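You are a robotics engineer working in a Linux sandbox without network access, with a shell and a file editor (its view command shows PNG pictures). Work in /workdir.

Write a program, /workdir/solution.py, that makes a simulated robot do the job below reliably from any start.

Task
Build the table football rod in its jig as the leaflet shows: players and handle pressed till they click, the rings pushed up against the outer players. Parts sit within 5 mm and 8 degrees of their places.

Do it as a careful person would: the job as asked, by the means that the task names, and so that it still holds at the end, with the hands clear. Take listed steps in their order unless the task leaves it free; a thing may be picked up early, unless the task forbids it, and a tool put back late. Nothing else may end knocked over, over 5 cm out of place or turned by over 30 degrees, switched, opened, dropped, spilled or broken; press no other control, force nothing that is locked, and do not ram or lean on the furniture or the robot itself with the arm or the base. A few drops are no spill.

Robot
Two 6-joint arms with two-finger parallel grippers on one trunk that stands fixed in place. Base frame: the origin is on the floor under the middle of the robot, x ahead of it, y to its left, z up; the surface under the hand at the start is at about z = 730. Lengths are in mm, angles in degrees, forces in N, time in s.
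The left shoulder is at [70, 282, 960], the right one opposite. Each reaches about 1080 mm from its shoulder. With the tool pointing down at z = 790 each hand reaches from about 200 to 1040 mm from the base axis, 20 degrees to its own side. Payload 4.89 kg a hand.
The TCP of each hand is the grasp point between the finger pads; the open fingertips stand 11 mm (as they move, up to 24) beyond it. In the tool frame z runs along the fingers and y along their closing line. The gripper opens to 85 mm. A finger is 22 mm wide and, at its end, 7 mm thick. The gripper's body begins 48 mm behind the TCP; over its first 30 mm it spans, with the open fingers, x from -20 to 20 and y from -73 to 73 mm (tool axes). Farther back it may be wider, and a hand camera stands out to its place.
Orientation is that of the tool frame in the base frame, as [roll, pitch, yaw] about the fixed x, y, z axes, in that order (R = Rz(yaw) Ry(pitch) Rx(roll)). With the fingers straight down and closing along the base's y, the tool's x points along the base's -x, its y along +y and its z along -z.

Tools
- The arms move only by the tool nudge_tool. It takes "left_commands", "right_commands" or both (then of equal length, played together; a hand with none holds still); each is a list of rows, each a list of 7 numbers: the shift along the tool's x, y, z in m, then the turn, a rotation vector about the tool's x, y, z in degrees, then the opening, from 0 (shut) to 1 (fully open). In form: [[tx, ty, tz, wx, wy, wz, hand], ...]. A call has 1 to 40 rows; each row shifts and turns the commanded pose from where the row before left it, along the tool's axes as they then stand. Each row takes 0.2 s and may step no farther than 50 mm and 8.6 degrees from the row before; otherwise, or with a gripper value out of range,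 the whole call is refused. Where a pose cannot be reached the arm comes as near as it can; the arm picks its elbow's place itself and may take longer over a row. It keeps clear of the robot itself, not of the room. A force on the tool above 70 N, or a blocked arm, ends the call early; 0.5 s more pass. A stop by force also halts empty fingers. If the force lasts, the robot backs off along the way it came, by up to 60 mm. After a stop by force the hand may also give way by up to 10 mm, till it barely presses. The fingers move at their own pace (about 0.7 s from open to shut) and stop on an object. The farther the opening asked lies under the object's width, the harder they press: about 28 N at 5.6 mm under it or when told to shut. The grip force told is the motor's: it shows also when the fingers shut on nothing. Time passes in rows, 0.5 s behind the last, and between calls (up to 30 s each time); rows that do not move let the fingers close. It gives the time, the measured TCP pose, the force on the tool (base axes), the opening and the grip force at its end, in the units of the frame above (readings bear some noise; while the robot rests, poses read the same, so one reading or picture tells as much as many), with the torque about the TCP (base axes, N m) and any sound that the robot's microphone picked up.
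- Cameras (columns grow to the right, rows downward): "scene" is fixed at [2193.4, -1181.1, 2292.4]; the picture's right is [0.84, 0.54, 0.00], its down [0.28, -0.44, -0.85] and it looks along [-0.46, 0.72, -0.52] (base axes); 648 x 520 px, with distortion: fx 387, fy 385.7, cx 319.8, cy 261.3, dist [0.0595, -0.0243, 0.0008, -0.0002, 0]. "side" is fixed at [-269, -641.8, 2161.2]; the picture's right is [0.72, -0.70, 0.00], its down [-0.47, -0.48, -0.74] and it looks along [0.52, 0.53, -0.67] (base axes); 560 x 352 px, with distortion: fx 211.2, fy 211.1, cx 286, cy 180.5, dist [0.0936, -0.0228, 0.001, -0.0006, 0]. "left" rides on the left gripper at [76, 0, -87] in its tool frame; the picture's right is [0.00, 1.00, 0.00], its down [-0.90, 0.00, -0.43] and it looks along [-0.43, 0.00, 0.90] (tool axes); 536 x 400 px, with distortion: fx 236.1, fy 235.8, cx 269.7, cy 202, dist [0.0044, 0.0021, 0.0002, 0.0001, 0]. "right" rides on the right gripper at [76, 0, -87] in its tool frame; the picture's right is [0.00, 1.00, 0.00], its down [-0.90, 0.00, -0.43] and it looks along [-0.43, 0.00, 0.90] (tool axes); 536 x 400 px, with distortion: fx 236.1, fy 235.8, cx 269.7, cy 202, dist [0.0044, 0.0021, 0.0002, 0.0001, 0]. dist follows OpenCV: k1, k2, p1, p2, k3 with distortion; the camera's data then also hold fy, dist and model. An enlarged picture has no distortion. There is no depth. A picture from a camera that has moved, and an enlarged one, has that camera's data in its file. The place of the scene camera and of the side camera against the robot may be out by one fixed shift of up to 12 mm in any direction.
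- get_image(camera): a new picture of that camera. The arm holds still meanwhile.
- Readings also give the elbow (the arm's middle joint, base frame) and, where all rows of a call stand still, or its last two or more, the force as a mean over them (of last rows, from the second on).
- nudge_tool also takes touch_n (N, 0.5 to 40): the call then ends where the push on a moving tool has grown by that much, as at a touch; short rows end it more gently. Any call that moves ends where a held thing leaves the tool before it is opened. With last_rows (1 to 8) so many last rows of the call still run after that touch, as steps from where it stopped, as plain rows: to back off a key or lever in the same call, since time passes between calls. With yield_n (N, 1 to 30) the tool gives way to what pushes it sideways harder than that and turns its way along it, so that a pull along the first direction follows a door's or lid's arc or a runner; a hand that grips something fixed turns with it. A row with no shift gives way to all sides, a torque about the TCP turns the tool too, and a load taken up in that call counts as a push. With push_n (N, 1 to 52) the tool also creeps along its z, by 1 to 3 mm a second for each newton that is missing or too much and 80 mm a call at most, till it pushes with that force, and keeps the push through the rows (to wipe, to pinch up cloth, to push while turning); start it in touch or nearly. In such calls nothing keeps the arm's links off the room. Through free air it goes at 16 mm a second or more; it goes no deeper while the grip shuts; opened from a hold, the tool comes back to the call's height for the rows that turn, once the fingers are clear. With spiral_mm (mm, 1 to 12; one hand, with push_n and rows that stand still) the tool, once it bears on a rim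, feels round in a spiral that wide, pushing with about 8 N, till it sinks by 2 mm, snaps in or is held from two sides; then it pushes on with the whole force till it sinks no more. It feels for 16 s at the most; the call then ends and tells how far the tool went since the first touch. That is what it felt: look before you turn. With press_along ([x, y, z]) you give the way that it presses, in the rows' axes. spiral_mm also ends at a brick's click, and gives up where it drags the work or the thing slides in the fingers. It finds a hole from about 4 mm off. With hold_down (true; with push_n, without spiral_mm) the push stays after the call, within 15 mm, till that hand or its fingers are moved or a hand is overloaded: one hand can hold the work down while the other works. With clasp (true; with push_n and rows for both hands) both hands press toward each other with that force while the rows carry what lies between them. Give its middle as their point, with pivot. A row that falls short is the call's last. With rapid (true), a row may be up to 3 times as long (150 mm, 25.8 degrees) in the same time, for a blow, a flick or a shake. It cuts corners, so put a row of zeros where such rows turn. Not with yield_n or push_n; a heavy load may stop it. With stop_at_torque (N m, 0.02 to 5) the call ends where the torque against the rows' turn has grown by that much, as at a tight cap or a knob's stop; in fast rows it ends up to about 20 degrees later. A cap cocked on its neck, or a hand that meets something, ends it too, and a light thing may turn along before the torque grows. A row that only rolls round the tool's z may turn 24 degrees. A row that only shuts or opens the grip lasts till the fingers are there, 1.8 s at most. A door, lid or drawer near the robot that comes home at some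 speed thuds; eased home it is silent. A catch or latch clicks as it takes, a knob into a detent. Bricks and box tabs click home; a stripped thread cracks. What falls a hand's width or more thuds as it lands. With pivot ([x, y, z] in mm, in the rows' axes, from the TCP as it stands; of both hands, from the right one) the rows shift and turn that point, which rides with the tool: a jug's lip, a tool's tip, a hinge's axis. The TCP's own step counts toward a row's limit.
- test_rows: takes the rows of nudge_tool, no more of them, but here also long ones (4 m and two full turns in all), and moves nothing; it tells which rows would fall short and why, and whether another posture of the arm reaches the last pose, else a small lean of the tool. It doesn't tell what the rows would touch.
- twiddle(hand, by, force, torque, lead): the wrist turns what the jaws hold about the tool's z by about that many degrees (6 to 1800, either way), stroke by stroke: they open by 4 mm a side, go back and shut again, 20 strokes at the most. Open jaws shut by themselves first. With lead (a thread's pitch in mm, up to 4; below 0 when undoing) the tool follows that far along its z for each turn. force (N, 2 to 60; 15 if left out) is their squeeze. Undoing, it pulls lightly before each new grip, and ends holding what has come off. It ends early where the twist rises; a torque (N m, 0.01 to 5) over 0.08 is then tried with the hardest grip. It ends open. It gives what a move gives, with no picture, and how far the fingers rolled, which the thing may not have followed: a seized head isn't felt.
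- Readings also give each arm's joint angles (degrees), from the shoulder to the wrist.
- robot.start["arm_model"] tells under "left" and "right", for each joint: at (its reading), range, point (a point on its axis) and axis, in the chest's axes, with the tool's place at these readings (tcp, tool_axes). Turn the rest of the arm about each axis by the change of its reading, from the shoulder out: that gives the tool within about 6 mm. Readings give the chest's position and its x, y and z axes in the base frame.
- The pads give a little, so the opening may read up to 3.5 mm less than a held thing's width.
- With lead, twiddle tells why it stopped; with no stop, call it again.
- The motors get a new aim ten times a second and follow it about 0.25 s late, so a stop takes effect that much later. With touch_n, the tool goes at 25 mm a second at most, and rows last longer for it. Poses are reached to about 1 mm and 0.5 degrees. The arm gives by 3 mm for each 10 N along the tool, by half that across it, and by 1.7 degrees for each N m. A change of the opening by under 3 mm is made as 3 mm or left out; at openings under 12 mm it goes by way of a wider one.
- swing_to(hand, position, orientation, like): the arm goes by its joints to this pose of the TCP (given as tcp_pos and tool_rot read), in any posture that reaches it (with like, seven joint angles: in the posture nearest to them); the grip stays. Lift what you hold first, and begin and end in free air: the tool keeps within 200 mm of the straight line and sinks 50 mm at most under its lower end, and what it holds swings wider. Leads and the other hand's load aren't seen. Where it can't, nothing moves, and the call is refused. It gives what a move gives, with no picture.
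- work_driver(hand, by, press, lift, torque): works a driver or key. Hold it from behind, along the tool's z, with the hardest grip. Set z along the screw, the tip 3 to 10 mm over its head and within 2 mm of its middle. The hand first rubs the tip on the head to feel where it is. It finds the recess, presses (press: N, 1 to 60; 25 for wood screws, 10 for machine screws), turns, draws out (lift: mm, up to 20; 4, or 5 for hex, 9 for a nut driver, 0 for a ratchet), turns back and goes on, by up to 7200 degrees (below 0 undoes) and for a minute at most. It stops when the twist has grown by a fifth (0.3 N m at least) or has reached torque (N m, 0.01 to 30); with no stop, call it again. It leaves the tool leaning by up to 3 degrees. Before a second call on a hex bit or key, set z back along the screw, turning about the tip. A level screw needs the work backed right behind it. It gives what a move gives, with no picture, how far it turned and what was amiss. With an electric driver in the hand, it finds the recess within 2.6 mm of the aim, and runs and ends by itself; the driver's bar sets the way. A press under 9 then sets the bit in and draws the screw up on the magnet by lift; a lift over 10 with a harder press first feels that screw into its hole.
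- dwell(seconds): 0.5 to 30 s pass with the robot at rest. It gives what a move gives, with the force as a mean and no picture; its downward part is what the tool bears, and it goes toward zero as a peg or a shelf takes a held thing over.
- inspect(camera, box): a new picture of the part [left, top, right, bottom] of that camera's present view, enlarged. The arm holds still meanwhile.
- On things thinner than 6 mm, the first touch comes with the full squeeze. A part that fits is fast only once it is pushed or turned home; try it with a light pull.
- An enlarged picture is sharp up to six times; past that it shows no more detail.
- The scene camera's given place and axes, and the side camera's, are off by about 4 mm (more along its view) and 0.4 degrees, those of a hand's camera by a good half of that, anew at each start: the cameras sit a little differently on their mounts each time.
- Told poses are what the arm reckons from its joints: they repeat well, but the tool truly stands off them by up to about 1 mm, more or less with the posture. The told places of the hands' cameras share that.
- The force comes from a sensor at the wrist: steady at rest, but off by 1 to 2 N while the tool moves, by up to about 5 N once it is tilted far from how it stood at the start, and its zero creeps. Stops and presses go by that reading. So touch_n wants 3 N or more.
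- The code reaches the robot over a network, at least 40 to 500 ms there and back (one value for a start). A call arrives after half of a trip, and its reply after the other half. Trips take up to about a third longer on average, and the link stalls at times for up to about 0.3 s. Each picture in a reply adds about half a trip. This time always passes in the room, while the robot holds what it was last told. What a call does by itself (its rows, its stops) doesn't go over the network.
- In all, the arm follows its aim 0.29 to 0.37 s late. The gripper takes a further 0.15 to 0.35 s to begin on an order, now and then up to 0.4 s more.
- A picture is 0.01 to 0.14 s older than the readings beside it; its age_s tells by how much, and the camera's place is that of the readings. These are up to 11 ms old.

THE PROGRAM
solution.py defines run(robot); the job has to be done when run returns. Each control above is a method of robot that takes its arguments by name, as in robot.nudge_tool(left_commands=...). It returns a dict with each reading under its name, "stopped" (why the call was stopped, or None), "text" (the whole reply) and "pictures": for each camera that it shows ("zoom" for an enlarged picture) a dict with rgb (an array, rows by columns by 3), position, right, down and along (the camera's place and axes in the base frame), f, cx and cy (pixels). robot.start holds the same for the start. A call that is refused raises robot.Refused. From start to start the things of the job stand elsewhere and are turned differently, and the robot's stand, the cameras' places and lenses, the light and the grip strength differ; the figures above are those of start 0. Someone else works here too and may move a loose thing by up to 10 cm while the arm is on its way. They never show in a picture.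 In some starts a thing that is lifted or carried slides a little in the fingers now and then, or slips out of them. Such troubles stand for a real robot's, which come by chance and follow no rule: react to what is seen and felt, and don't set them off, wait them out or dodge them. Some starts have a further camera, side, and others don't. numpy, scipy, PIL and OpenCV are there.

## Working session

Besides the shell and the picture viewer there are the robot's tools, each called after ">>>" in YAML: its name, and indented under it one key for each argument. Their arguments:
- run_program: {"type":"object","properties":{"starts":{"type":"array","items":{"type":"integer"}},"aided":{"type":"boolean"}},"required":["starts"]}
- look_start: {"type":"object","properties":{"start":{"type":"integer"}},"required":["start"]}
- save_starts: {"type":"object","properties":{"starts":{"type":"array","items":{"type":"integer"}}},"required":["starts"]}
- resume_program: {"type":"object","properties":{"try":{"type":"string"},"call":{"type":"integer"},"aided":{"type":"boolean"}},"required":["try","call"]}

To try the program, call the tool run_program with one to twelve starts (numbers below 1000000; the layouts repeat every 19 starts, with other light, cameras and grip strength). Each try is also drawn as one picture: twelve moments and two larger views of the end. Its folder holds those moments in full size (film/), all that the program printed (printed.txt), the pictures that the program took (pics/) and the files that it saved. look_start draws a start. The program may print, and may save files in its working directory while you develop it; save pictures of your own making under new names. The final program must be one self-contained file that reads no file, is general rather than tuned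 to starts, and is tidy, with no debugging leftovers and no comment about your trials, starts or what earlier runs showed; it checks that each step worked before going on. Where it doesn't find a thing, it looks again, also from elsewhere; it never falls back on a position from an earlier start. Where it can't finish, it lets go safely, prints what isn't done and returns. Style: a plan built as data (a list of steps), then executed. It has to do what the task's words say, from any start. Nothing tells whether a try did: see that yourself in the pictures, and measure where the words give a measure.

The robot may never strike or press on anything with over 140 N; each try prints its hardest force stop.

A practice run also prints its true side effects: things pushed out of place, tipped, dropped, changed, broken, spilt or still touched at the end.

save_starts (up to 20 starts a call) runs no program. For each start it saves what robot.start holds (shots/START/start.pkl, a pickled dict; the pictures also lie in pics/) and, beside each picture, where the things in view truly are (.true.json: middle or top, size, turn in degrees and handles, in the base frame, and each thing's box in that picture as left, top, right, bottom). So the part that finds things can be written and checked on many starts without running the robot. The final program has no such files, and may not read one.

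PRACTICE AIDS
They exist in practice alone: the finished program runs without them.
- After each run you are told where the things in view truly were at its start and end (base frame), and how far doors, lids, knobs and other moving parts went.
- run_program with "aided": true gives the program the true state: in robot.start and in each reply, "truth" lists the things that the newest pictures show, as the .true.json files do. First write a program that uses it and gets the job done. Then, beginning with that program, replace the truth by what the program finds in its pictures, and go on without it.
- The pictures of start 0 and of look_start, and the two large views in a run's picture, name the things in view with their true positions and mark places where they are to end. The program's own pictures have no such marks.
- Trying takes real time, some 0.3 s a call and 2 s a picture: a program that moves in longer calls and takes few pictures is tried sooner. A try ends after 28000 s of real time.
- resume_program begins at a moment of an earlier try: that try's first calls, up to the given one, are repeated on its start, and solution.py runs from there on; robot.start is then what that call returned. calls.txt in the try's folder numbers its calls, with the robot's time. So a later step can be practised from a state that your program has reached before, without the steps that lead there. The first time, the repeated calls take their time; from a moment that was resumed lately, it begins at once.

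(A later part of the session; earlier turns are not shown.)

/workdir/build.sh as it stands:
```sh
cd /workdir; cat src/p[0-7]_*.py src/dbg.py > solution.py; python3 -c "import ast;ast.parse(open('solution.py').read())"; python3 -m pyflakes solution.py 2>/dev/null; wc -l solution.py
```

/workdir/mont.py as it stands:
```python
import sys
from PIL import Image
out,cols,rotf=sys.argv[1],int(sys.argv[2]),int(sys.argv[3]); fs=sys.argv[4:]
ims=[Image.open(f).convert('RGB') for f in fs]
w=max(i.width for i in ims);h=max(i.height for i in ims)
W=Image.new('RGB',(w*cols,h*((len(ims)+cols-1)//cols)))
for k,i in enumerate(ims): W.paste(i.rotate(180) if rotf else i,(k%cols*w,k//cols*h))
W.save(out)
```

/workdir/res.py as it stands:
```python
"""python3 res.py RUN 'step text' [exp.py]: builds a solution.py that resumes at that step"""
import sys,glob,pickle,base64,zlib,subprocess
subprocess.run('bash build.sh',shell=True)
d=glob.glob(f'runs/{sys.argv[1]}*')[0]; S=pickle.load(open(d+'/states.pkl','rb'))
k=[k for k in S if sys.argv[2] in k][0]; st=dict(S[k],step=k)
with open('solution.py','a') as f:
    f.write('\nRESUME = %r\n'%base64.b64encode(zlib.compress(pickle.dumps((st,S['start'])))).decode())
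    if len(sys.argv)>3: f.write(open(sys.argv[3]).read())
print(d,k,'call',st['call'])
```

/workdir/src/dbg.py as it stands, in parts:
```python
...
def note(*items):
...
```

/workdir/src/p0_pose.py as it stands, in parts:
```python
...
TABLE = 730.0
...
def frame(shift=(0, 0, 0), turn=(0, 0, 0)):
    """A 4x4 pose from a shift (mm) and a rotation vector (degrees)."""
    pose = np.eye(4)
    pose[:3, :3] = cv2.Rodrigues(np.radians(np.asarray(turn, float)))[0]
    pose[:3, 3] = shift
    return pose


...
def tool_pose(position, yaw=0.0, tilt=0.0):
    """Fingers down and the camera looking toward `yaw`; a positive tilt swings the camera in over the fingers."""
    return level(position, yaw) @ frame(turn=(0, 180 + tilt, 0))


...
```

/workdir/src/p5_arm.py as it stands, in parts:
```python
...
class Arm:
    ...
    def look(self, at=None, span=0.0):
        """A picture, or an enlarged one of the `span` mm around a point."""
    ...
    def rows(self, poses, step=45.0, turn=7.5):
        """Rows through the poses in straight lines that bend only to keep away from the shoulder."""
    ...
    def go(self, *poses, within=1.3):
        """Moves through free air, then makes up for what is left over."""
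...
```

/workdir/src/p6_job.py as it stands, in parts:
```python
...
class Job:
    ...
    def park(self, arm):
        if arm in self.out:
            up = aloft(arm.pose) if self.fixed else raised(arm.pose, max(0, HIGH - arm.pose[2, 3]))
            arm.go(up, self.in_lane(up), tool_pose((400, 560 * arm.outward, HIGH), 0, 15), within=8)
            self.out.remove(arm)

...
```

>>> run_program:
  starts: [11,14,15,16,17,18,3,19,20,21]
  aided: true

```text
start 11: the program ran to its end; ended at 515 s after 404 calls; force stops 0; side effects: none; picture: runs/027_start11/film.png
truly, at the start (base frame, mm): player back shell middle [457.0, 410.0, 739.0], turned -100.0 degrees; player back shell middle [366.0, -103.0, 739.0], turned -17.0 degrees; player back shell middle [456.0, -476.0, 739.0], turned 46.0 degrees; football rod middle [681.0, -30.0, 758.0], turned 0.0 degrees; spacer middle [622.0, 124.0, 749.0], turned 0.0 degrees; buffer middle [622.0, -24.0, 751.0], turned 91.0 degrees; spacer middle [622.0, 199.0, 749.0], turned 0.0 degrees; buffer middle [622.0, -89.0, 751.0], turned -90.0 degrees; bearing middle [622.0, 55.0, 753.0], turned 180.0 degrees; player front shell middle [368.0, 227.0, 737.0], turned -161.0 degrees; player front shell middle [356.0, 52.0, 737.0], turned -8.0 degrees; player front shell middle [453.0, -323.0, 737.0], turned -121.0 degrees; rod handle middle [622.0, -205.0, 750.0], turned -2.0 degrees; leaflet middle [826.0, -106.0, 863.0], turned -93.0 degrees
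truly, at the end (base frame, mm): player back shell middle [507.0, 199.0, 770.0], turned -90.0 degrees; player back shell middle [507.0, 9.0, 770.0], turned -90.0 degrees; player back shell middle [506.0, -180.0, 770.0], turned -90.0 degrees; football rod middle [526.0, -27.0, 775.0], turned 180.0 degrees; spacer middle [622.0, 124.0, 749.0], turned 0.0 degrees; buffer middle [622.0, -28.0, 751.0], turned 180.0 degrees; spacer middle [526.0, 222.0, 774.0], turned 0.0 degrees; buffer middle [622.0, -89.0, 751.0], turned -90.0 degrees; bearing middle [622.0, 55.0, 753.0], turned 180.0 degrees; player front shell middle [507.0, 199.0, 782.0], turned -90.0 degrees; player front shell middle [507.0, 9.0, 782.0], turned -90.0 degrees; player front shell middle [506.0, -180.0, 782.0], turned -90.0 degrees; rod handle middle [622.0, -205.0, 750.0], turned -2.0 degrees; wash nozzle middle [420.0, -840.0, 746.0], turned -90.0 degrees; wash nozzle middle [480.0, -840.0, 746.0], turned -90.0 degrees; wash nozzle middle [540.0, -840.0, 746.0], turned -90.0 degrees
Trouble in 'thread the left buffer': the buffer does not go onto the rod
Trouble in 'thread the left buffer': the buffer does not go onto the rod
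Not done: thread the left buffer; thread the right spacer; thread the right buffer; thread the bearing; put the handle on; press the handle home; push the right rings up; push the left rings up

start 14: the program ran to its end; ended at 752 s after 457 calls; force stops 0; side effects: none; picture: runs/027_start14/film.png
truly, at the start (base frame, mm): player back shell middle [362.0, 248.0, 739.0], turned -167.0 degrees; player back shell middle [369.0, -277.0, 739.0], turned -15.0 degrees; player back shell middle [559.0, -460.0, 739.0], turned -154.0 degrees; football rod middle [681.0, -80.0, 758.0], turned 0.0 degrees; spacer middle [622.0, 74.0, 749.0], turned 0.0 degrees; buffer middle [622.0, -74.0, 751.0], turned 91.0 degrees; spacer middle [622.0, 149.0, 749.0], turned 0.0 degrees; buffer middle [622.0, -139.0, 751.0], turned -90.0 degrees; bearing middle [622.0, 5.0, 753.0], turned 180.0 degrees; player front shell middle [565.0, 279.0, 737.0], turned 115.0 degrees; player front shell middle [388.0, -41.0, 737.0], turned 7.0 degrees; player front shell middle [399.0, -434.0, 737.0], turned -24.0 degrees; rod handle middle [622.0, -255.0, 750.0], turned -2.0 degrees; leaflet middle [838.0, 29.0, 863.0], turned -82.0 degrees
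truly, at the end (base frame, mm): player back shell middle [506.0, 149.0, 770.0], turned -90.0 degrees; player back shell middle [506.0, -39.0, 770.0], turned -90.0 degrees; player back shell middle [507.0, -230.0, 770.0], turned -90.0 degrees; football rod middle [525.0, -73.0, 775.0], turned -180.0 degrees; spacer middle [526.0, -253.0, 774.0], turned 0.0 degrees; buffer middle [524.0, 192.0, 774.0], turned 178.0 degrees; spacer middle [525.0, 172.0, 774.0], turned 2.0 degrees; buffer middle [526.0, -273.0, 774.0], turned 0.0 degrees; bearing middle [525.0, -297.0, 774.0], turned -180.0 degrees; player front shell middle [506.0, 149.0, 782.0], turned -90.0 degrees; player front shell middle [506.0, -39.0, 782.0], turned -90.0 degrees; player front shell middle [507.0, -230.0, 782.0], turned -90.0 degrees; rod handle middle [526.0, -373.0, 774.0], turned 1.0 degrees; wash nozzle middle [420.0, -890.0, 746.0], turned -90.0 degrees; wash nozzle middle [480.0, -890.0, 746.0], turned -90.0 degrees
The rod is built.

start 15: the program ran to its end; ended at 563 s after 367 calls; force stops 0; side effects: none; picture: runs/027_start15/film.png
truly, at the start (base frame, mm): player back shell middle [358.0, 329.0, 739.0], turned -154.0 degrees; player back shell middle [335.0, -250.0, 739.0], turned 9.0 degrees; player back shell middle [350.0, -395.0, 739.0], turned -93.0 degrees; football rod middle [631.0, -130.0, 758.0], turned 0.0 degrees; spacer middle [571.0, 24.0, 749.0], turned 0.0 degrees; buffer middle [572.0, -124.0, 751.0], turned 91.0 degrees; spacer middle [572.0, 99.0, 749.0], turned 0.0 degrees; buffer middle [572.0, -189.0, 751.0], turned -90.0 degrees; bearing middle [572.0, -45.0, 753.0], turned 180.0 degrees; player front shell middle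 [321.0, -40.0, 737.0], turned -46.0 degrees; player front shell middle [370.0, 177.0, 737.0], turned 81.0 degrees; player front shell middle [532.0, -451.0, 737.0], turned -89.0 degrees; rod handle middle [572.0, -305.0, 750.0], turned -2.0 degrees; leaflet middle [799.0, -142.0, 863.0], turned -87.0 degrees
truly, at the end (base frame, mm): player back shell middle [456.0, 99.0, 770.0], turned -90.0 degrees; player back shell middle [456.0, -89.0, 770.0], turned -90.0 degrees; player back shell middle [457.0, -280.0, 770.0], turned -90.0 degrees; football rod middle [476.0, -123.0, 775.0], turned -180.0 degrees; spacer middle [476.0, -303.0, 774.0], turned 0.0 degrees; buffer middle [476.0, 142.0, 774.0], turned 3.0 degrees; spacer middle [475.0, 122.0, 774.0], turned 2.0 degrees; buffer middle [476.0, -323.0, 774.0], turned 180.0 degrees; bearing middle [475.0, -347.0, 774.0], turned 180.0 degrees; player front shell middle [456.0, -89.0, 782.0], turned -90.0 degrees; player front shell middle [456.0, 99.0, 782.0], turned -90.0 degrees; player front shell middle [457.0, -280.0, 782.0], turned -90.0 degrees; rod handle middle [476.0, -423.0, 774.0], turned 1.0 degrees
The rod is built.

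start 16: the program did not end by itself; ended at 129 s after 49 calls; force stops 0; side effects: rod back0 is still touched; picture: runs/027_start16/film.png
truly, at the start (base frame, mm): player back shell middle [439.0, 405.0, 739.0], turned -140.0 degrees; player back shell middle [383.0, -166.0, 739.0], turned 33.0 degrees; player back shell middle [420.0, -322.0, 739.0], turned 63.0 degrees; football rod middle [681.0, -30.0, 758.0], turned 0.0 degrees; spacer middle [622.0, 124.0, 749.0], turned 0.0 degrees; buffer middle [622.0, -24.0, 751.0], turned 91.0 degrees; spacer middle [622.0, 199.0, 749.0], turned 0.0 degrees; buffer middle [622.0, -89.0, 751.0], turned -90.0 degrees; bearing middle [622.0, 55.0, 753.0], turned 180.0 degrees; player front shell middle [441.0, 298.0, 737.0], turned 91.0 degrees; player front shell middle [371.0, 84.0, 737.0], turned 52.0 degrees; player front shell middle [483.0, -515.0, 737.0], turned -37.0 degrees; rod handle middle [622.0, -205.0, 750.0], turned -2.0 degrees; leaflet middle [814.0, -95.0, 863.0], turned -92.0 degrees
truly, at the end (base frame, mm): player back shell middle [506.0, 200.0, 794.0], turned -90.0 degrees; player back shell middle [383.0, -166.0, 739.0], turned 33.0 degrees; player back shell middle [420.0, -322.0, 739.0], turned 63.0 degrees; football rod middle [681.0, -30.0, 758.0], turned 0.0 degrees; spacer middle [622.0, 124.0, 749.0], turned 0.0 degrees; buffer middle [622.0, -24.0, 751.0], turned 91.0 degrees; spacer middle [622.0, 199.0, 749.0], turned 0.0 degrees; buffer middle [622.0, -89.0, 751.0], turned -90.0 degrees; bearing middle [622.0, 55.0, 753.0], turned 180.0 degrees; player front shell middle [441.0, 298.0, 737.0], turned 91.0 degrees; player front shell middle [371.0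, 84.0, 737.0], turned 52.0 degrees; player front shell middle [483.0, -515.0, 737.0], turned -37.0 degrees; rod handle middle [622.0, -205.0, 750.0], turned -2.0 degrees; wash nozzle middle [420.0, -840.0, 746.0], turned -90.0 degrees; wash nozzle middle [480.0, -840.0, 746.0], turned -90.0 degrees; wash nozzle middle [540.0, -840.0, 746.0], turned -90.0 degrees

start 17: the program ran to its end; ended at 631 s after 394 calls; force stops 0; side effects: none; picture: runs/027_start17/film.png
truly, at the start (base frame, mm): player back shell middle [543.0, 272.0, 739.0], turned -101.0 degrees; player back shell middle [542.0, -304.0, 739.0], turned 79.0 degrees; player back shell middle [622.0, -455.0, 739.0], turned -13.0 degrees; football rod middle [781.0, -80.0, 758.0], turned 0.0 degrees; spacer middle [722.0, 74.0, 749.0], turned 0.0 degrees; buffer middle [722.0, -74.0, 751.0], turned 91.0 degrees; spacer middle [722.0, 149.0, 749.0], turned 0.0 degrees; buffer middle [722.0, -139.0, 751.0], turned -90.0 degrees; bearing middle [722.0, 5.0, 753.0], turned 180.0 degrees; player front shell middle [714.0, 279.0, 737.0], turned -17.0 degrees; player front shell middle [476.0, 152.0, 737.0], turned 164.0 degrees; player front shell middle [514.0, -465.0, 737.0], turned 49.0 degrees; rod handle middle [722.0, -255.0, 750.0], turned -2.0 degrees
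truly, at the end (base frame, mm): player back shell middle [606.0, 149.0, 770.0], turned -90.0 degrees; player back shell middle [606.0, -39.0, 770.0], turned -90.0 degrees; player back shell middle [607.0, -230.0, 770.0], turned -90.0 degrees; football rod middle [625.0, -73.0, 775.0], turned -180.0 degrees; spacer middle [626.0, -253.0, 774.0], turned 0.0 degrees; buffer middle [625.0, 192.0, 774.0], turned 179.0 degrees; spacer middle [625.0, 172.0, 774.0], turned 0.0 degrees; buffer middle [626.0, -273.0, 774.0], turned 0.0 degrees; bearing middle [626.0, -297.0, 774.0], turned -180.0 degrees; player front shell middle [606.0, 149.0, 782.0], turned -90.0 degrees; player front shell middle [606.0, -40.0, 782.0], turned -90.0 degrees; player front shell middle [607.0, -230.0, 782.0], turned -90.0 degrees; rod handle middle [626.0, -373.0, 774.0], turned 1.0 degrees
The rod is built.

start 18: the program ran to its end; ended at 780 s after 434 calls; force stops 0; side effects: none; picture: runs/027_start18/film.png
truly, at the start (base frame, mm): player back shell middle [370.0, 328.0, 739.0], turned 141.0 degrees; player back shell middle [348.0, -118.0, 739.0], turned 53.0 degrees; player back shell middle [538.0, -396.0, 739.0], turned 177.0 degrees; football rod middle [681.0, -30.0, 758.0], turned 0.0 degrees; spacer middle [622.0, 124.0, 749.0], turned 0.0 degrees; buffer middle [622.0, -24.0, 751.0], turned 91.0 degrees; spacer middle [622.0, 199.0, 749.0], turned 0.0 degrees; buffer middle [622.0, -89.0, 751.0], turned -90.0 degrees; bearing middle [622.0, 55.0, 753.0], turned 180.0 degrees; player front shell middle [513.0, 325.0, 737.0], turned 60.0 degrees; player front shell middle [365.0, 105.0, 737.0], turned -4.0 degrees; player front shell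 middle [318.0, -324.0, 737.0], turned -13.0 degrees; rod handle middle [622.0, -205.0, 750.0], turned -2.0 degrees; leaflet middle [869.0, -17.0, 863.0], turned -90.0 degrees
truly, at the end (base frame, mm): player back shell middle [505.0, 199.0, 770.0], turned -90.0 degrees; player back shell middle [506.0, 11.0, 770.0], turned -90.0 degrees; player back shell middle [506.0, -180.0, 770.0], turned -90.0 degrees; football rod middle [525.0, -23.0, 775.0], turned -180.0 degrees; spacer middle [526.0, -203.0, 774.0], turned 0.0 degrees; buffer middle [524.0, 242.0, 774.0], turned 176.0 degrees; spacer middle [524.0, 222.0, 774.0], turned 2.0 degrees; buffer middle [526.0, -223.0, 774.0], turned -180.0 degrees; bearing middle [526.0, -247.0, 774.0], turned -180.0 degrees; player front shell middle [505.0, 199.0, 782.0], turned -90.0 degrees; player front shell middle [506.0, 11.0, 782.0], turned -90.0 degrees; player front shell middle [506.0, -180.0, 782.0], turned -90.0 degrees; rod handle middle [526.0, -323.0, 774.0], turned 0.0 degrees; wash nozzle middle [420.0, -840.0, 746.0], turned -90.0 degrees; wash nozzle middle [480.0, -840.0, 746.0], turned -90.0 degrees; wash nozzle middle [540.0, -840.0, 746.0], turned -90.0 degrees
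The rod is built.

start 3: the program ran to its end; ended at 650 s after 447 calls; force stops 0; side effects: none; picture: runs/027_start3/film.png
truly, at the start (base frame, mm): player back shell middle [709.0, 383.0, 739.0], turned 150.0 degrees; player back shell middle [477.0, -302.0, 739.0], turned -173.0 degrees; player back shell middle [446.0, -98.0, 739.0], turned -174.0 degrees; football rod middle [731.0, -30.0, 758.0], turned 0.0 degrees; spacer middle [672.0, 124.0, 749.0], turned 0.0 degrees; buffer middle [672.0, -24.0, 751.0], turned 91.0 degrees; spacer middle [672.0, 199.0, 749.0], turned 0.0 degrees; buffer middle [672.0, -89.0, 751.0], turned -90.0 degrees; bearing middle [672.0, 55.0, 753.0], turned 180.0 degrees; player front shell middle [425.0, 69.0, 737.0], turned 19.0 degrees; player front shell middle [444.0, 337.0, 737.0], turned 147.0 degrees; player front shell middle [543.0, -477.0, 737.0], turned -62.0 degrees; rod handle middle [672.0, -205.0, 750.0], turned -2.0 degrees; leaflet middle [916.0, -131.0, 863.0], turned -97.0 degrees
truly, at the end (base frame, mm): player back shell middle [555.0, 199.0, 770.0], turned -90.0 degrees; player back shell middle [556.0, -178.0, 772.0], turned -89.0 degrees; player back shell middle [556.0, 11.0, 770.0], turned -90.0 degrees; football rod middle [574.0, -23.0, 777.0], turned -176.0 degrees; spacer middle [574.0, -202.0, 778.0], turned -6.0 degrees; buffer middle [574.0, 244.0, 774.0], turned -7.0 degrees; spacer middle [574.0, 224.0, 774.0], turned -2.0 degrees; buffer middle [672.0, -86.0, 751.0], turned 0.0 degrees; bearing middle [672.0, 55.0, 753.0], turned 180.0 degrees; player front shell middle [555.0, 11.0, 783.0], turned -90.0 degrees; player front shell middle [555.0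, 199.0, 782.0], turned -90.0 degrees; player front shell middle [555.0, -178.0, 784.0], turned -89.0 degrees; rod handle middle [672.0, -205.0, 750.0], turned -2.0 degrees; wash nozzle middle [470.0, -840.0, 746.0], turned -90.0 degrees; wash nozzle middle [530.0, -840.0, 746.0], turned -90.0 degrees; wash nozzle middle [590.0, -840.0, 746.0], turned -90.0 degrees
Trouble in 'thread the right buffer': the buffer does not go onto the rod
Trouble in 'thread the right buffer': the buffer does not go onto the rod
Not done: thread the right buffer; thread the bearing; put the handle on; press the handle home; push the right rings up; push the left rings up

start 19: the program ran to its end; ended at 776 s after 404 calls; force stops 0; side effects: none; picture: runs/027_start19/film.png
truly, at the start (base frame, mm): player back shell middle [520.0, 353.0, 739.0], turned -62.0 degrees; player back shell middle [617.0, -378.0, 739.0], turned -135.0 degrees; player back shell middle [499.0, -356.0, 739.0], turned 172.0 degrees; football rod middle [781.0, -80.0, 758.0], turned 0.0 degrees; spacer middle [722.0, 74.0, 749.0], turned 0.0 degrees; buffer middle [722.0, -74.0, 751.0], turned 91.0 degrees; spacer middle [722.0, 149.0, 749.0], turned 0.0 degrees; buffer middle [722.0, -139.0, 751.0], turned -90.0 degrees; bearing middle [722.0, 5.0, 753.0], turned 180.0 degrees; player front shell middle [658.0, 320.0, 737.0], turned 35.0 degrees; player front shell middle [468.0, -1.0, 737.0], turned 134.0 degrees; player front shell middle [548.0, -565.0, 737.0], turned -18.0 degrees; rod handle middle [722.0, -255.0, 750.0], turned -2.0 degrees
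truly, at the end (base frame, mm): player back shell middle [607.0, 149.0, 770.0], turned -90.0 degrees; player back shell middle [607.0, -230.0, 770.0], turned -90.0 degrees; player back shell middle [607.0, -41.0, 770.0], turned -90.0 degrees; football rod middle [626.0, -77.0, 775.0], turned 180.0 degrees; spacer middle [626.0, 172.0, 774.0], turned -179.0 degrees; buffer middle [626.0, 192.0, 774.0], turned 180.0 degrees; spacer middle [623.0, 286.0, 736.0], turned -83.0 degrees; buffer middle [722.0, -139.0, 751.0], turned -90.0 degrees; bearing middle [722.0, 5.0, 753.0], turned 180.0 degrees; player front shell middle [607.0, 149.0, 782.0], turned -90.0 degrees; player front shell middle [607.0, -41.0, 782.0], turned -90.0 degrees; player front shell middle [607.0, -230.0, 782.0], turned -90.0 degrees; rod handle middle [722.0, -255.0, 750.0], turned -2.0 degrees
Trouble in 'thread the left spacer': the spacer slipped out of the fingers
Trouble in 'thread the right spacer': no spacer is to be found
Trouble in 'thread the right spacer': no spacer is to be found
Not done: thread the right spacer; thread the right buffer; thread the bearing; put the handle on; press the handle home; push the right rings up; push the left rings up

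start 20: the program ran to its end; ended at 711 s after 396 calls; force stops 0; side effects: none; picture: runs/027_start20/film.png
truly, at the start (base frame, mm): player back shell middle [395.0, 318.0, 739.0], turned -118.0 degrees; player back shell middle [344.0, -220.0, 739.0], turned -4.0 degrees; player back shell middle [558.0, -427.0, 739.0], turned 103.0 degrees; football rod middle [631.0, -80.0, 758.0], turned 0.0 degrees; spacer middle [572.0, 74.0, 749.0], turned 0.0 degrees; buffer middle [572.0, -74.0, 751.0], turned 91.0 degrees; spacer middle [572.0, 149.0, 749.0], turned 0.0 degrees; buffer middle [572.0, -139.0, 751.0], turned -90.0 degrees; bearing middle [572.0, 5.0, 753.0], turned 180.0 degrees; player front shell middle [325.0, 133.0, 737.0], turned 11.0 degrees; player front shell middle [307.0, -75.0, 737.0], turned -1.0 degrees; player front shell middle [323.0, -465.0, 737.0], turned 11.0 degrees; rod handle middle [572.0, -255.0, 750.0], turned -2.0 degrees; leaflet middle [770.0, -185.0, 863.0], turned -92.0 degrees
truly, at the end (base frame, mm): player back shell middle [457.0, 149.0, 770.0], turned -90.0 degrees; player back shell middle [457.0, -39.0, 770.0], turned -90.0 degrees; player back shell middle [456.0, -230.0, 770.0], turned -90.0 degrees; football rod middle [475.0, -73.0, 775.0], turned 180.0 degrees; spacer middle [475.0, -253.0, 774.0], turned 180.0 degrees; buffer middle [476.0, 192.0, 774.0], turned 1.0 degrees; spacer middle [476.0, 172.0, 774.0], turned 1.0 degrees; buffer middle [475.0, -273.0, 774.0], turned 0.0 degrees; bearing middle [475.0, -297.0, 774.0], turned 180.0 degrees; player front shell middle [457.0, 149.0, 782.0], turned -90.0 degrees; player front shell middle [457.0, -39.0, 782.0],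 turned -90.0 degrees; player front shell middle [457.0, -229.0, 782.0], turned -90.0 degrees; rod handle middle [475.0, -373.0, 774.0], turned 179.0 degrees; wash nozzle middle [430.0, -890.0, 746.0], turned -90.0 degrees; wash nozzle middle [370.0, -890.0, 746.0], turned -90.0 degrees; wash nozzle middle [490.0, -890.0, 746.0], turned -90.0 degrees
The rod is built.

start 21: the program ran to its end; ended at 684 s after 435 calls; force stops 0; side effects: none; picture: runs/027_start21/film.png
truly, at the start (base frame, mm): player back shell middle [625.0, 392.0, 739.0], turned -97.0 degrees; player back shell middle [368.0, -32.0, 739.0], turned -180.0 degrees; player back shell middle [522.0, -351.0, 739.0], turned 146.0 degrees; football rod middle [681.0, -30.0, 758.0], turned 0.0 degrees; spacer middle [622.0, 124.0, 749.0], turned 0.0 degrees; buffer middle [622.0, -24.0, 751.0], turned 91.0 degrees; spacer middle [622.0, 199.0, 749.0], turned 0.0 degrees; buffer middle [622.0, -89.0, 751.0], turned -90.0 degrees; bearing middle [622.0, 55.0, 753.0], turned 180.0 degrees; player front shell middle [383.0, 187.0, 737.0], turned 148.0 degrees; player front shell middle [425.0, 291.0, 737.0], turned 88.0 degrees; player front shell middle [576.0, -498.0, 737.0], turned 107.0 degrees; rod handle middle [622.0, -205.0, 750.0], turned -2.0 degrees; leaflet middle [879.0, 87.0, 863.0], turned -88.0 degrees
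truly, at the end (base frame, mm): player back shell middle [506.0, 199.0, 770.0], turned -90.0 degrees; player back shell middle [506.0, 11.0, 770.0], turned -90.0 degrees; player back shell middle [507.0, -180.0, 770.0], turned -90.0 degrees; football rod middle [525.0, -23.0, 775.0], turned -180.0 degrees; spacer middle [526.0, -203.0, 774.0], turned 0.0 degrees; buffer middle [524.0, 242.0, 774.0], turned 11.0 degrees; spacer middle [525.0, 222.0, 774.0], turned 2.0 degrees; buffer middle [526.0, -223.0, 774.0], turned -180.0 degrees; bearing middle [526.0, -247.0, 774.0], turned -180.0 degrees; player front shell middle [506.0, 11.0, 782.0], turned -90.0 degrees; player front shell middle [506.0, 199.0, 782.0], turned -90.0 degrees; player front shell middle [507.0, -180.0, 782.0], turned -90.0 degrees; rod handle middle [527.0, -323.0, 774.0], turned 31.0 degrees; wash nozzle middle [420.0, -840.0, 746.0], turned -90.0 degrees; wash nozzle middle [480.0, -840.0, 746.0], turned -90.0 degrees; wash nozzle middle [540.0, -840.0, 746.0], turned -90.0 degrees
Trouble in 'find the jig and the parts': the left arm falls short
The rod is built.
```

```bash
cd /workdir; echo 16; cat runs/027_start16/printed.txt | tail; tail -5 runs/027_start16/notes.txt; tail -3 runs/027_start16/calls.txt | cut -c1-200; echo; echo 11; grep -A22 "STEP thread the left buffer" runs/027_start11/notes.txt | head -24; echo 3;  grep -A40 "STEP thread the right spacer" runs/027_start3/notes.txt | head -44; echo 19; grep -B6 -A4 "slipped" runs/027_start19/notes.txt; echo 21; head -12 runs/027_start21/notes.txt;  head -14 runs/027_start21/calls.txt | cut -c1-150
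```

```text
16
AT call 36 cpu 36.07
STEP lay the left back shell
look back shell (0.0 0.2 0.0 | 0.0 0.0 -0.4) 0.92
look back shell (0.1 0.0 -0.0 | 0.0 0.0 0.0) 0.91
grasp left (429.4 418.0 756.8 | 75.9 162.8 -0.3) 28.00 at (439.1 406.4 729.9 | 0.0 0.0 -49.8)
47 124.8 s nudge_tool
48 126.3 s nudge_tool
49 129.4 s nudge_tool

11
STEP thread the left buffer
look buffer (1.3 1.2 0.3 | 0.0 0.0 -0.6) 0.91
look buffer (-0.1 -0.0 0.1 | 0.0 0.0 -0.1) 0.87
grasp left (621.6 -22.5 765.9 | -127.7 126.6 0.3) 31.50 at (621.7 -22.5 750.4 | 0.0 0.0 90.4)
      TRUE buffer [525.0, 300.0, 775.0] -49.00 90 [758.0, 792.0]
load buffer (1.5 0.3 -2.0 | 0.0 0.2 0.1) 0.65 wide (1.5 0.3 -2.0 | 0.0 0.2 0.1) 0.73
rod (3.6 -0.4 -0.0 | 0.0 -0.0 -0.0) 0.73
enter 0 0 True (-3.2 -0.2 0.0 | -0.2 -0.0 0.0) [0.3 1.9 -0.1]
      TRUE buffer [525.0, 287.0, 777.0] -152.00 90 [760.0, 793.0]
load buffer (0.1 -0.2 -0.1 | 0.0 -0.1 0.1) 0.76 wide (-1.1 0.6 1.3 | 0.0 -6.5 0.1) 0.63
      TRUE buffer [525.0, 295.0, 777.0] -124.00 90 [760.0, 793.0]
load buffer (-0.4 0.1 -0.2 | 0.0 -0.1 -0.0) 0.78 wide (-0.2 0.1 -0.5 | 0.0 -0.2 -0.0) 0.80
rod (2.0 1.0 -0.0 | 0.0 -0.0 -0.0) 0.81
enter 0 0 True (-1.3 0.4 -0.1 | 0.2 -0.0 -0.0) [0.1 1.4 0.3]
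load buffer (0.4 -0.1 0.3 | 0.0 -0.3 0.0) 0.79 wide (0.4 -0.1 0.3 | 0.0 -0.3 0.0) 0.88
load buffer (-0.0 0.1 -0.3 | 0.0 0.1 -0.0) 0.75 wide (0.2 0.1 -0.6 | -0.0 0.4 -0.0) 0.77
rod (2.5 -0.7 -0.0 | 0.0 -0.0 -0.0) 0.90
enter 1 0 True (-2.1 1.0 0.2 | -0.1 0.0 -0.2) [-0.6 1.4 0.4]
load buffer (0.2 0.2 0.1 | -0.0 -0.1 -0.1) 0.72 wide (0.2 0.2 0.1 | -0.0 -0.4 -0.1) 0.74
load buffer (0.2 -0.4 -0.0 | 0.0 0.2 0.2) 0.70 wide (0.1 -0.4 0.0 | 0.0 0.7 0.1) 0.73
rod (1.9 1.2 -0.0 | 0.0 -0.0 -0.0) 0.95
enter -1 0 True (-1.4 -0.9 -0.5 | 0.2 -0.7 0.3) [0.2 1.5 -1.0]
load buffer (-0.2 0.2 0.1 | 0.0 -0.1 -0.1) 0.76 wide (-2.5 -0.7 3.1 | 0.0 -7.1 0.1) 0.64
--
3
STEP thread the right spacer
look spacer (-0.2 -0.2 -0.3 | 0.0 0.0 -0.0) 0.90
look spacer (-0.1 -0.1 0.2 | 0.0 0.0 0.1) 0.84
grasp left (671.8 119.3 765.9 | 127.1 127.3 0.1) 30.00 at (671.6 124.5 749.4 | 0.0 0.0 90.0)
      TRUE spacer [575.0, -342.0, 775.0] -3.00 90 [759.0, 791.0]
load spacer (0.2 -0.1 -0.4 | 0.0 -0.2 -0.0) 0.93 wide (0.4 -0.1 -0.7 | 0.0 -0.1 -0.0) 0.93
rod (0.3 0.7 -0.0 | -0.0 -0.0 -0.0) 0.98
enter 0 0 False (12.2 -0.1 0.1 | -0.4 0.1 0.3) [-0.1 0.0 0.5]
slide False (-1.8 -0.5 -0.6 | 0.3 -0.1 -0.1) [-1.0 -3.0 -0.4]
      TRUE spacer [575.0, -203.0, 778.0] -6.00 90 [761.0, 794.0]
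gap spacer (2.2 1.1 0.7 | -0.1 -0.1 0.0) 0.93 0.60
AT call 287 cpu 59.78
STEP thread the right buffer
look buffer (-0.3 0.5 0.7 | 0.0 0.0 -0.1) 0.96
look buffer (0.2 -0.0 0.4 | 0.0 0.0 0.1) 0.90
grasp right (672.5 -89.4 766.8 | 127.3 127.3 -0.4) 32.10 at (672.1 -89.1 751.0 | 0.0 0.0 90.0)
      TRUE buffer [575.0, -352.0, 774.0] 42.00 90 [757.0, 791.0]
load buffer (1.2 0.3 -2.3 | -0.0 -0.1 -0.0) 0.74 wide (1.2 0.3 -2.3 | -0.0 -0.1 -0.0) 0.90
rod (0.8 -0.7 0.0 | 0.0 -0.0 0.0) 0.91
enter 0 0 True (2.3 0.2 0.8 | -0.1 -0.1 -0.0) [0.0 0.2 0.3]
      TRUE buffer [574.0, -337.0, 776.0] 77.00 92 [758.0, 793.0]
load buffer (0.4 -0.4 1.1 | -0.0 1.9 -0.0) 0.69 wide (0.4 -0.4 1.1 | -0.0 1.9 -0.0) 0.87
load buffer (0.3 0.5 -0.0 | -0.0 -0.1 0.0) 0.89 wide (0.4 0.5 -0.1 | 0.0 -0.1 0.0) 0.89
rod (0.4 -0.5 -0.0 | 0.0 -0.0 0.0) 0.86
enter 0 0 True (1.1 0.4 -0.4 | 0.2 0.1 -0.0) [0.0 -1.3 0.2]
load buffer (-0.4 -0.5 -0.0 | -0.0 -0.0 0.2) 0.64 wide (-0.4 -0.5 0.2 | -0.0 2.6 0.3) 0.66
load buffer (-0.5 -0.0 -0.4 | -0.0 -0.1 0.0) 0.86 wide (-0.3 -0.0 -0.6 | 0.0 -0.1 0.0) 0.88
rod (0.6 -1.0 -0.0 | 0.0 -0.0 0.0) 0.86
enter 1 0 True (2.3 2.0 -0.5 | 0.2 -0.0 0.3) [0.5 -1.0 -0.4]
      TRUE buffer [577.0, -337.0, 776.0] 69.00 90 [759.0, 793.0]
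load buffer (0.6 0.0 0.2 | 0.0 -0.0 0.3) 0.75 wide (0.6 -0.0 0.2 | 0.0 -0.2 0.3) 0.75
load buffer (-0.0 0.2 -0.1 | 0.0 -0.0 -0.0) 0.85 wide (0.0 0.2 -0.1 | 0.0 -0.0 -0.0) 0.88
rod (0.6 -0.5 0.0 | 0.0 -0.0 0.0) 0.94
enter -1 0 True (1.9 -1.0 0.2 | -0.1 0.2 -0.3) [-0.3 -0.8 -0.2]
load buffer (0.2 -0.0 0.1 | 0.0 -0.1 -0.1) 0.81 wide (0.3 -0.0 -0.0 | 0.0 -0.4 -0.1) 0.79
load buffer (-0.0 0.2 -0.1 | 0.0 0.2 -0.1) 0.86 wide (-0.0 0.2 -0.1 | -0.0 0.6 -0.1) 0.85
rod (0.7 -0.1 0.0 | 0.0 -0.0 0.0) 0.86
enter 0 1 True (1.9 -0.1 -0.9 | -0.2 -0.3 -0.1) [0.3 -1.1 0.0]
load buffer (0.3 -0.3 0.1 | 0.0 0.1 0.2) 0.82 wide (-0.2 -0.3 0.3 | -0.0 -3.5 0.1) 0.66
      TRUE buffer [575.0, -350.0, 777.0] 50.00 91 [760.0, 794.0]
load buffer (-0.3 0.4 -0.2 | -0.0 0.1 -0.1) 0.84 wide (-0.2 0.4 -0.3 | -0.0 0.3 -0.1) 0.85
19
look spacer (0.0 0.2 0.3 | 0.0 0.0 -0.0) 0.95
grasp left (726.1 154.9 765.6 | 119.3 -119.6 -15.4) 29.10 at (721.4 149.0 748.8 | 0.0 0.0 89.9)
      TRUE spacer [623.0, 286.0, 736.0] -83.00 0 [730.0, 742.0]
load spacer (-3.5 0.5 -0.2 | -0.0 -0.0 -0.1) 0.37 wide (-4.1 -0.3 -0.8 | -0.0 -5.9 0.0) 0.40
rod (0.5 0.1 -0.0 | -0.0 -0.0 0.0) 0.95
      CALL 241 479.20 stopped in row 1 (left hand): the held thing left the tool; the commanded pose is now the measured o 
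Trouble in 'thread the left spacer': the spacer slipped out of the fingers
STEP thread the left spacer
look spacer (0.3 0.4 -0.8 | 0.0 0.0 -0.5) 0.96
look spacer (-0.2 -0.2 0.5 | 0.0 0.0 -0.0) 0.94
grasp left (721.7 79.3 765.8 | 127.1 -127.3 -0.1) 29.40 at (721.5 74.0 749.2 | 0.0 0.0 90.0)
21
AT call 0 cpu 0.63
STEP find the jig and the parts
      TRUE nail bag [1155.0, -165.0, 1175.0] 172.00 0 [1050.0, 1300.0]
      TRUE tip box [1155.0, -45.0, 1133.0] -168.00 0 [1050.0, 1217.0]
      TRUE paper coaster [1125.0, 525.0, 1051.0] 180.00 0 [1050.0, 1052.0]
      TRUE beer mat holder [1275.0, 424.0, 1094.0] 118.00 0 [1050.0, 1138.0]
Trouble in 'find the jig and the parts': the left arm falls short
STEP find the jig and the parts
felt 0.74
calibrate left (504.1 10.0 729.8 | 0.0 0.1 0.0) 0.81 (-3.7 -1.6 2.1 | 0.0 0.0 -0.1)
felt 1.17
calibrate right (505.5 10.0 730.0 | 0.0 0.1 -0.1) 0.79 (1.7 1.2 -1.5 | -0.0 -0.2 0.3)
1 3.2 s nudge_tool
2 5.9 s nudge_tool
3 7.1 s nudge_tool
4 7.2 s get_image
5 10.3 s nudge_tool
6 10.4 s get_image
7 13.2 s nudge_tool
8 13.3 s get_image
9 16.4 s nudge_tool
10 16.5 s get_image
11 19.7 s nudge_tool
12 22.6 s nudge_tool
13 22.7 s get_image
14 25.0 s nudge_tool
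```

```bash
cd /workdir; ls -la runs/027_start16 runs/027_start16/pics | head -30; sed -n 14,24p runs/027_start21/calls.txt; ls runs/027_start21/pics | head -24 | tr '\n' ' '; grep -n "TRUE\|STEP\|seat\|press\|slide\|gap\|confirm" runs/027_start3/notes.txt | sed -n 1,75p | cut -c1-130
```

```text
runs/027_start16:
total 1500
drwxr-xr-x  4 agent agent    4096 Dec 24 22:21 .
drwxr-xr-x 56 agent agent    4096 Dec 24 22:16 ..
-rw-r--r--  1 agent agent    1004 Jan  1  1970 calls.txt
drwxr-xr-x  2 agent agent    4096 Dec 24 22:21 film
-rw-r--r--  1 agent agent 1443278 Jan  1  1970 film.png
-rw-r--r--  1 agent agent    1325 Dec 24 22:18 notes.txt
drwxr-xr-x  2 agent agent    4096 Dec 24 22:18 pics
-rw-r--r--  1 agent agent       0 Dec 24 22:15 printed.txt
-rw-r--r--  1 agent agent   64854 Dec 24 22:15 solution.py

runs/027_start16/pics:
total 6208
drwxr-xr-x 2 agent agent   4096 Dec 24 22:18 .
drwxr-xr-x 4 agent agent   4096 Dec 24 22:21 ..
-rw-r--r-- 1 agent agent    270 Jan  1  1970 000_left.json
-rw-r--r-- 1 agent agent 263484 Jan  1  1970 000_left.png
-rw-r--r-- 1 agent agent    271 Jan  1  1970 000_right.json
-rw-r--r-- 1 agent agent 345460 Jan  1  1970 000_right.png
-rw-r--r-- 1 agent agent    276 Jan  1  1970 000_scene.json
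-rw-r--r-- 1 agent agent 512645 Jan  1  1970 000_scene.png
-rw-r--r-- 1 agent agent    277 Jan  1  1970 000_side.json
-rw-r--r-- 1 agent agent 309965 Jan  1  1970 000_side.png
-rw-r--r-- 1 agent agent    271 Jan  1  1970 005_right.json
-rw-r--r-- 1 agent agent 336059 Jan  1  1970 005_right.png
-rw-r--r-- 1 agent agent    271 Jan  1  1970 007_right.json
-rw-r--r-- 1 agent agent 330476 Jan  1  1970 007_right.png
-rw-r--r-- 1 agent agent    272 Jan  1  1970 010_right.json
-rw-r--r-- 1 agent agent 345295 Jan  1  1970 010_right.png
14 25.0 s nudge_tool
15 25.1 s get_image
16 30.9 s nudge_tool
17 30.9 s get_image
18 35.2 s nudge_tool
19 35.3 s get_image
20 38.1 s nudge_tool
21 39.0 s nudge_tool
22 40.0 s nudge_tool
23 41.0 s nudge_tool
24 41.9 s nudge_tool
000_left.json 000_left.png 000_right.json 000_right.png 000_scene.json 000_scene.png 000_side.json 000_side.png 005_right.json 005_right.png 007_right.json 007_right.png 010_right.json 010_right.png 012_right.json 012_right.png 016_left.json 016_left.png 019_left.json 019_left.png 022_left.json 022_left.png 024_left.json 024_left.png 2:STEP find the jig and the parts
24:STEP lay the left back shell
28:      TRUE player back shell [556.0, 200.0, 794.0] -90.00 0 [785.0, 803.0]
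33:seat (-0.4 0.4 -0.3 | -0.1 0.1 -0.1) [0.1 0.7 0.6]
34:      TRUE player back shell [556.0, 200.0, 770.0] -90.00 0 [761.0, 779.0]
35:confirm back shell (-0.7 0.3 0.6 | -0.0 0.2 -0.2) 0.80
37:STEP lay the middle back shell
41:      TRUE player back shell [555.0, 11.0, 794.0] -90.00 0 [784.0, 803.0]
46:seat (-0.4 -0.1 -0.2 | -0.1 -0.1 -0.0) [-0.5 0.9 0.8]
47:      TRUE player back shell [557.0, 10.0, 770.0] -90.00 0 [761.0, 779.0]
48:confirm back shell (-0.3 -0.2 0.5 | -0.0 -0.1 -0.1) 0.70
50:STEP lay the right back shell
54:      TRUE player back shell [556.0, -180.0, 793.0] -90.00 0 [784.0, 802.0]
59:seat (-0.9 -0.2 -0.6 | -0.0 -0.0 -0.2) [-0.2 0.1 0.7]
60:      TRUE player back shell [556.0, -180.0, 770.0] -90.00 0 [761.0, 779.0]
61:confirm back shell (0.4 -0.2 -0.4 | 0.0 -0.3 0.1) 0.68
63:STEP make room for the rod
65:STEP lay the rod
69:      TRUE football rod [575.0, -26.0, 799.0] -180.00 90 [787.0, 811.0]
74:seat (-0.2 0.6 0.1 | -0.0 -0.0 -0.0) [0.3 0.3 -2.4]
75:      TRUE football rod [576.0, -25.0, 775.0] 180.00 90 [763.0, 786.0]
76:confirm rod (-0.1 0.5 -0.9 | 0.0 0.0 -0.0) 0.89
78:STEP lay the left front shell
82:      TRUE player front shell [554.0, 158.0, 806.0] -90.00 0 [799.0, 813.0]
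87:seat (0.1 -0.0 -1.4 | -0.1 -0.2 0.3) [1.3 0.4 1.5]
88:      TRUE player front shell [556.0, 200.0, 783.0] -90.00 1 [775.0, 791.0]
89:confirm front shell (0.2 -0.3 1.3 | 0.0 -1.3 0.2) 0.89
91:STEP press the left front shell
93:press 1.20 True -0.20
95:STEP lay the middle front shell
99:      TRUE player front shell [554.0, -31.0, 805.0] -90.00 0 [798.0, 812.0]
104:seat (-0.2 0.1 -1.6 | 0.1 0.1 -0.1) [0.9 0.4 1.2]
105:      TRUE player front shell [556.0, 10.0, 783.0] -90.00 1 [775.0, 791.0]
106:confirm front shell (0.6 -0.0 1.1 | 0.0 -0.9 -0.0) 0.85
108:STEP press the middle front shell
110:press 1.17 True -0.13
112:STEP lay the right front shell
116:      TRUE player front shell [556.0, -139.0, 805.0] -91.00 1 [798.0, 813.0]
121:seat (-0.0 0.2 -1.2 | -0.0 -0.3 0.0) [-0.2 0.0 1.1]
122:      TRUE player front shell [557.0, -180.0, 783.0] -90.00 1 [775.0, 791.0]
123:confirm front shell (0.4 0.6 1.6 | 0.0 -0.2 0.3) 0.89
125:STEP press the right front shell
127:press 1.62 True 0.52
129:STEP thread the left spacer
133:      TRUE spacer [575.0, 293.0, 774.0] -1.00 90 [756.0, 793.0]
137:slide True (-1.7 0.1 -0.0 | 0.0 -0.5 -0.0) [0.0 0.1 0.6]
138:      TRUE spacer [576.0, 222.0, 774.0] 0.00 90 [756.0, 792.0]
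139:gap spacer (0.1 -0.1 -0.2 | -0.1 -0.6 0.1) 0.94 0.82
141:STEP thread the left buffer
145:      TRUE buffer [575.0, 300.0, 774.0] -55.00 90 [757.0, 790.0]
149:      TRUE buffer [576.0, 277.0, 774.0] -33.00 90 [757.0, 791.0]
151:slide False (-1.9 0.1 0.1 | 0.2 -0.2 -0.1) [-1.3 5.1 -0.5]
152:      TRUE buffer [576.0, 242.0, 774.0] 1.00 90 [757.0, 791.0]
153:gap buffer (0.2 -0.3 -0.6 | -0.3 -0.3 0.3) 0.92 0.82
155:STEP thread the right spacer
159:      TRUE spacer [575.0, -342.0, 775.0] -3.00 90 [759.0, 791.0]
163:slide False (-1.8 -0.5 -0.6 | 0.3 -0.1 -0.1) [-1.0 -3.0 -0.4]
164:      TRUE spacer [575.0, -203.0, 778.0] -6.00 90 [761.0, 794.0]
165:gap spacer (2.2 1.1 0.7 | -0.1 -0.1 0.0) 0.93 0.60
167:STEP thread the right buffer
171:      TRUE buffer [575.0, -352.0, 774.0] 42.00 90 [757.0, 791.0]
175:      TRUE buffer [574.0, -337.0, 776.0] 77.00 92 [758.0, 793.0]
184:      TRUE buffer [577.0, -337.0, 776.0] 69.00 90 [759.0, 793.0]
194:      TRUE buffer [575.0, -350.0, 777.0] 50.00 91 [760.0, 794.0]
224:STEP thread the right buffer
275:      TRUE buffer [575.0, -337.0, 773.0] 40.00 92 [755.0, 791.0]
278:Not done: thread the right buffer; thread the bearing; put the handle on; press the handle home; push the right rings up; push
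```

```bash
cd /workdir; dmesg 2>/dev/null | tail -3; free -m; grep -h "TRUE" runs/02[0-7]*/notes.txt | grep -E "73[0-9]\.0\]" | sort | uniq | head -20; cat > exp1.py <<'EOF'


def experiment(job, spy):
    L, R = job.arms["left"], job.arms["right"]
    for a in (L, R):
        job.park(a)
    def st(tag, arm):
        r = spy.last
        note(tag, arm.side, arm.pose, np.array(r[arm.side + "_joint angles"]), str(r["stopped"])[:60], [l for l in r["text"].split("\n") if "short" in l or "clear" in l])
    for x, z, tilt in ((400, 250, 90), (480, 250, 90), (400, 250, 75)):
        L.opening, R.opening = 22, 44
        gl, gr = tool_pose((x, 20, TABLE + z), 90, tilt), tool_pose((x, -20, TABLE + z + 54), -90, tilt)
        for arm, g in ((L, gl), (R, gr)):
            path = [tool_pose((x, 120 * arm.outward, TABLE + z), 90 * arm.outward, 0), g @ frame((0, 0, -60)), g]
            note(spy.test_rows(**{arm.side + "_commands": arm.rows(path, 300, 60)})["text"])
            try:
                arm.go(*path)
            except Trouble as t:
                note("trouble", t)
            st("at", arm)
        R.look(); L.look(); spy.get_image(camera="scene")
        for arm in (R, L):
            arm.go(arm.aim @ frame((0, 0, -60)), tool_pose((x, 200 * arm.outward, TABLE + z), 90 * arm.outward, 0), within=8)
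EOF
python3 res.py 026_start12 'lay the right back' exp1.py
```

```text
               total        used        free      shared  buff/cache   available
Mem:            3987         267        3823          13          40        3719
Swap:              0           0           0
      TRUE player back shell [395.0, -129.0, 739.0] 54.00 166 [726.0, 752.0]
      TRUE player front shell [377.0, -306.0, 737.0] 103.00 0 [730.0, 744.0]
      TRUE player front shell [419.0, -387.0, 737.0] 63.00 0 [730.0, 744.0]
      TRUE player front shell [427.0, 193.0, 737.0] -115.00 180 [730.0, 744.0]
      TRUE spacer [623.0, 286.0, 736.0] -83.00 0 [730.0, 742.0]
1310 solution.py
runs/026_start12 lay the right back shell call 91
```

>>> resume_program:
  try: "026_start12"
  call: 91
  aided: true

```text
start 12: the program ran to its end; ended at 244 s after 35 calls; force stops 0; side effects: none; picture: runs/028_start12/film.png
truly, at the start (base frame, mm): player back shell middle [468.0, 264.0, 739.0], turned -123.0 degrees; player back shell middle [434.0, -75.0, 739.0], turned -169.0 degrees; player back shell middle [538.0, -362.0, 739.0], turned 45.0 degrees; football rod middle [731.0, -80.0, 758.0], turned 0.0 degrees; spacer middle [672.0, 74.0, 749.0], turned 0.0 degrees; buffer middle [672.0, -74.0, 751.0], turned 91.0 degrees; spacer middle [672.0, 149.0, 749.0], turned 0.0 degrees; buffer middle [672.0, -139.0, 751.0], turned -90.0 degrees; bearing middle [672.0, 5.0, 753.0], turned 180.0 degrees; player front shell middle [660.0, 278.0, 737.0], turned 84.0 degrees; player front shell middle [422.0, 67.0, 737.0], turned -125.0 degrees; player front shell middle [514.0, -508.0, 737.0], turned -110.0 degrees; rod handle middle [672.0, -255.0, 750.0], turned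 -2.0 degrees; leaflet middle [896.0, -113.0, 863.0], turned -84.0 degrees
truly, at the end (base frame, mm): player back shell middle [556.0, 149.0, 770.0], turned -90.0 degrees; player back shell middle [395.0, -129.0, 739.0], turned 54.0 degrees; player back shell middle [556.0, -40.0, 770.0], turned -90.0 degrees; football rod middle [731.0, -80.0, 758.0], turned 0.0 degrees; spacer middle [672.0, 74.0, 749.0], turned 0.0 degrees; buffer middle [672.0, -74.0, 751.0], turned 91.0 degrees; spacer middle [672.0, 149.0, 749.0], turned 0.0 degrees; buffer middle [672.0, -139.0, 751.0], turned -90.0 degrees; bearing middle [672.0, 5.0, 753.0], turned 180.0 degrees; player front shell middle [660.0, 278.0, 737.0], turned 84.0 degrees; player front shell middle [422.0, 67.0, 737.0], turned -125.0 degrees; player front shell middle [514.0, -508.0, 737.0], turned -110.0 degrees; rod handle middle [672.0, -255.0, 750.0], turned -2.0 degrees
```

```bash
cd /workdir; cat runs/028_start12/notes.txt | cut -c1-330; cat runs/028_start12/printed.txt | tail; ls runs/028_start12/pics | grep png
```

```text
every row is in reach
at left (399.4 20.4 979.9 | 68.9 -69.3 69.4) [3.9 12.0 0.0 127.2 52.8 -3.7 3.4] None []
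every row is in reach
at right (400.1 -20.2 1033.5 | -69.2 -69.3 -69.2) [4.0 6.5 0.0 122.9 39.1 -3.9 -0.2] None []
every row is in reach
trouble the left arm falls short
at left (480.1 36.2 979.6 | 69.1 -70.8 67.7) [1.1 20.5 0.0 131.6 136.4 1.2 74.3] None ["left hand out of reach, approached as far as the arm can: row 1 (row 1: the arm can't take that pose from this posture; short by 15.0 mm and 1.0 degrees)"]
every row is in reach
trouble the right arm falls short
at right (480.1 -40.0 1032.7 | -69.6 -70.2 -67.8) [0.5 11.5 0.0 129.6 121.2 1.2 70.6] None ["right hand out of reach, approached as far as the arm can: row 1 (row 1: the arm can't take that pose from this posture; short by 20.0 mm and 1.0 degrees)"]
every row is in reach
at left (400.0 20.3 979.9 | 80.1 -80.7 61.6) [5.3 14.4 0.0 142.6 175.9 16.1 109.3] None []
every row is in reach
at right (400.1 -19.2 1034.0 | -80.5 -80.1 -61.4) [5.5 4.5 0.0 140.2 164.2 16.2 110.4] None []
113_right.png
122_right.png
123_left.png
124_scene.png
136_right.png
137_left.png
138_scene.png
148_right.png
149_left.png
150_scene.png
```

```bash
cd /workdir; python3 mont.py v/a.png 3 0 runs/028_start12/pics/{122_right,124_scene,150_scene}.png; grep -n -B3 -A3 "377.0, -306\|419.0, -387" runs/02[0-7]*/notes.txt | cut -c1-170 | head -30
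```

```text
runs/022_start7/notes.txt-72-grasp left (448.9 -303.5 756.5 | 178.7 19.9 -0.6) 27.90 at (434.2 -307.1 730.4 | -0.0 -0.0 -167.2)
runs/022_start7/notes.txt-73-AT call 123 cpu 34.45
runs/022_start7/notes.txt-74-STEP lay the rod
runs/022_start7/notes.txt:75:      TRUE player front shell [377.0, -306.0, 737.0] 103.00 0 [730.0, 744.0]
runs/022_start7/notes.txt-76-look rod (2.1 -1.9 1.5 | 0.0 0.0 -0.1) 0.98
runs/022_start7/notes.txt-77-look rod (0.1 -0.3 -0.0 | 0.0 0.0 -0.0) 0.99
runs/022_start7/notes.txt-78-grasp left (628.7 -32.3 772.2 | 121.1 120.9 13.0) 15.60 at (630.3 -32.1 758.2 | -0.0 -0.0 -90.1)
--
runs/026_start13/notes.txt-68-grasp right (492.2 -362.1 756.6 | -174.9 42.5 -0.5) 28.10 at (478.9 -354.9 729.9 | 0.0 0.0 152.7)
runs/026_start13/notes.txt-69-AT call 110 cpu 24.55
runs/026_start13/notes.txt-70-STEP lay the rod
runs/026_start13/notes.txt:71:      TRUE player front shell [419.0, -387.0, 737.0] 63.00 0 [730.0, 744.0]
runs/026_start13/notes.txt-72-look rod (-0.2 -0.6 0.5 | 0.0 0.0 -0.1) 1.00
runs/026_start13/notes.txt-73-look rod (-0.0 -0.1 0.1 | 0.0 0.0 -0.1) 0.98
runs/026_start13/notes.txt-74-grasp right (678.7 -81.0 771.5 | 121.0 120.6 12.9) 15.70 at (681.4 -80.6 757.4 | -0.0 -0.0 -90.2)
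```

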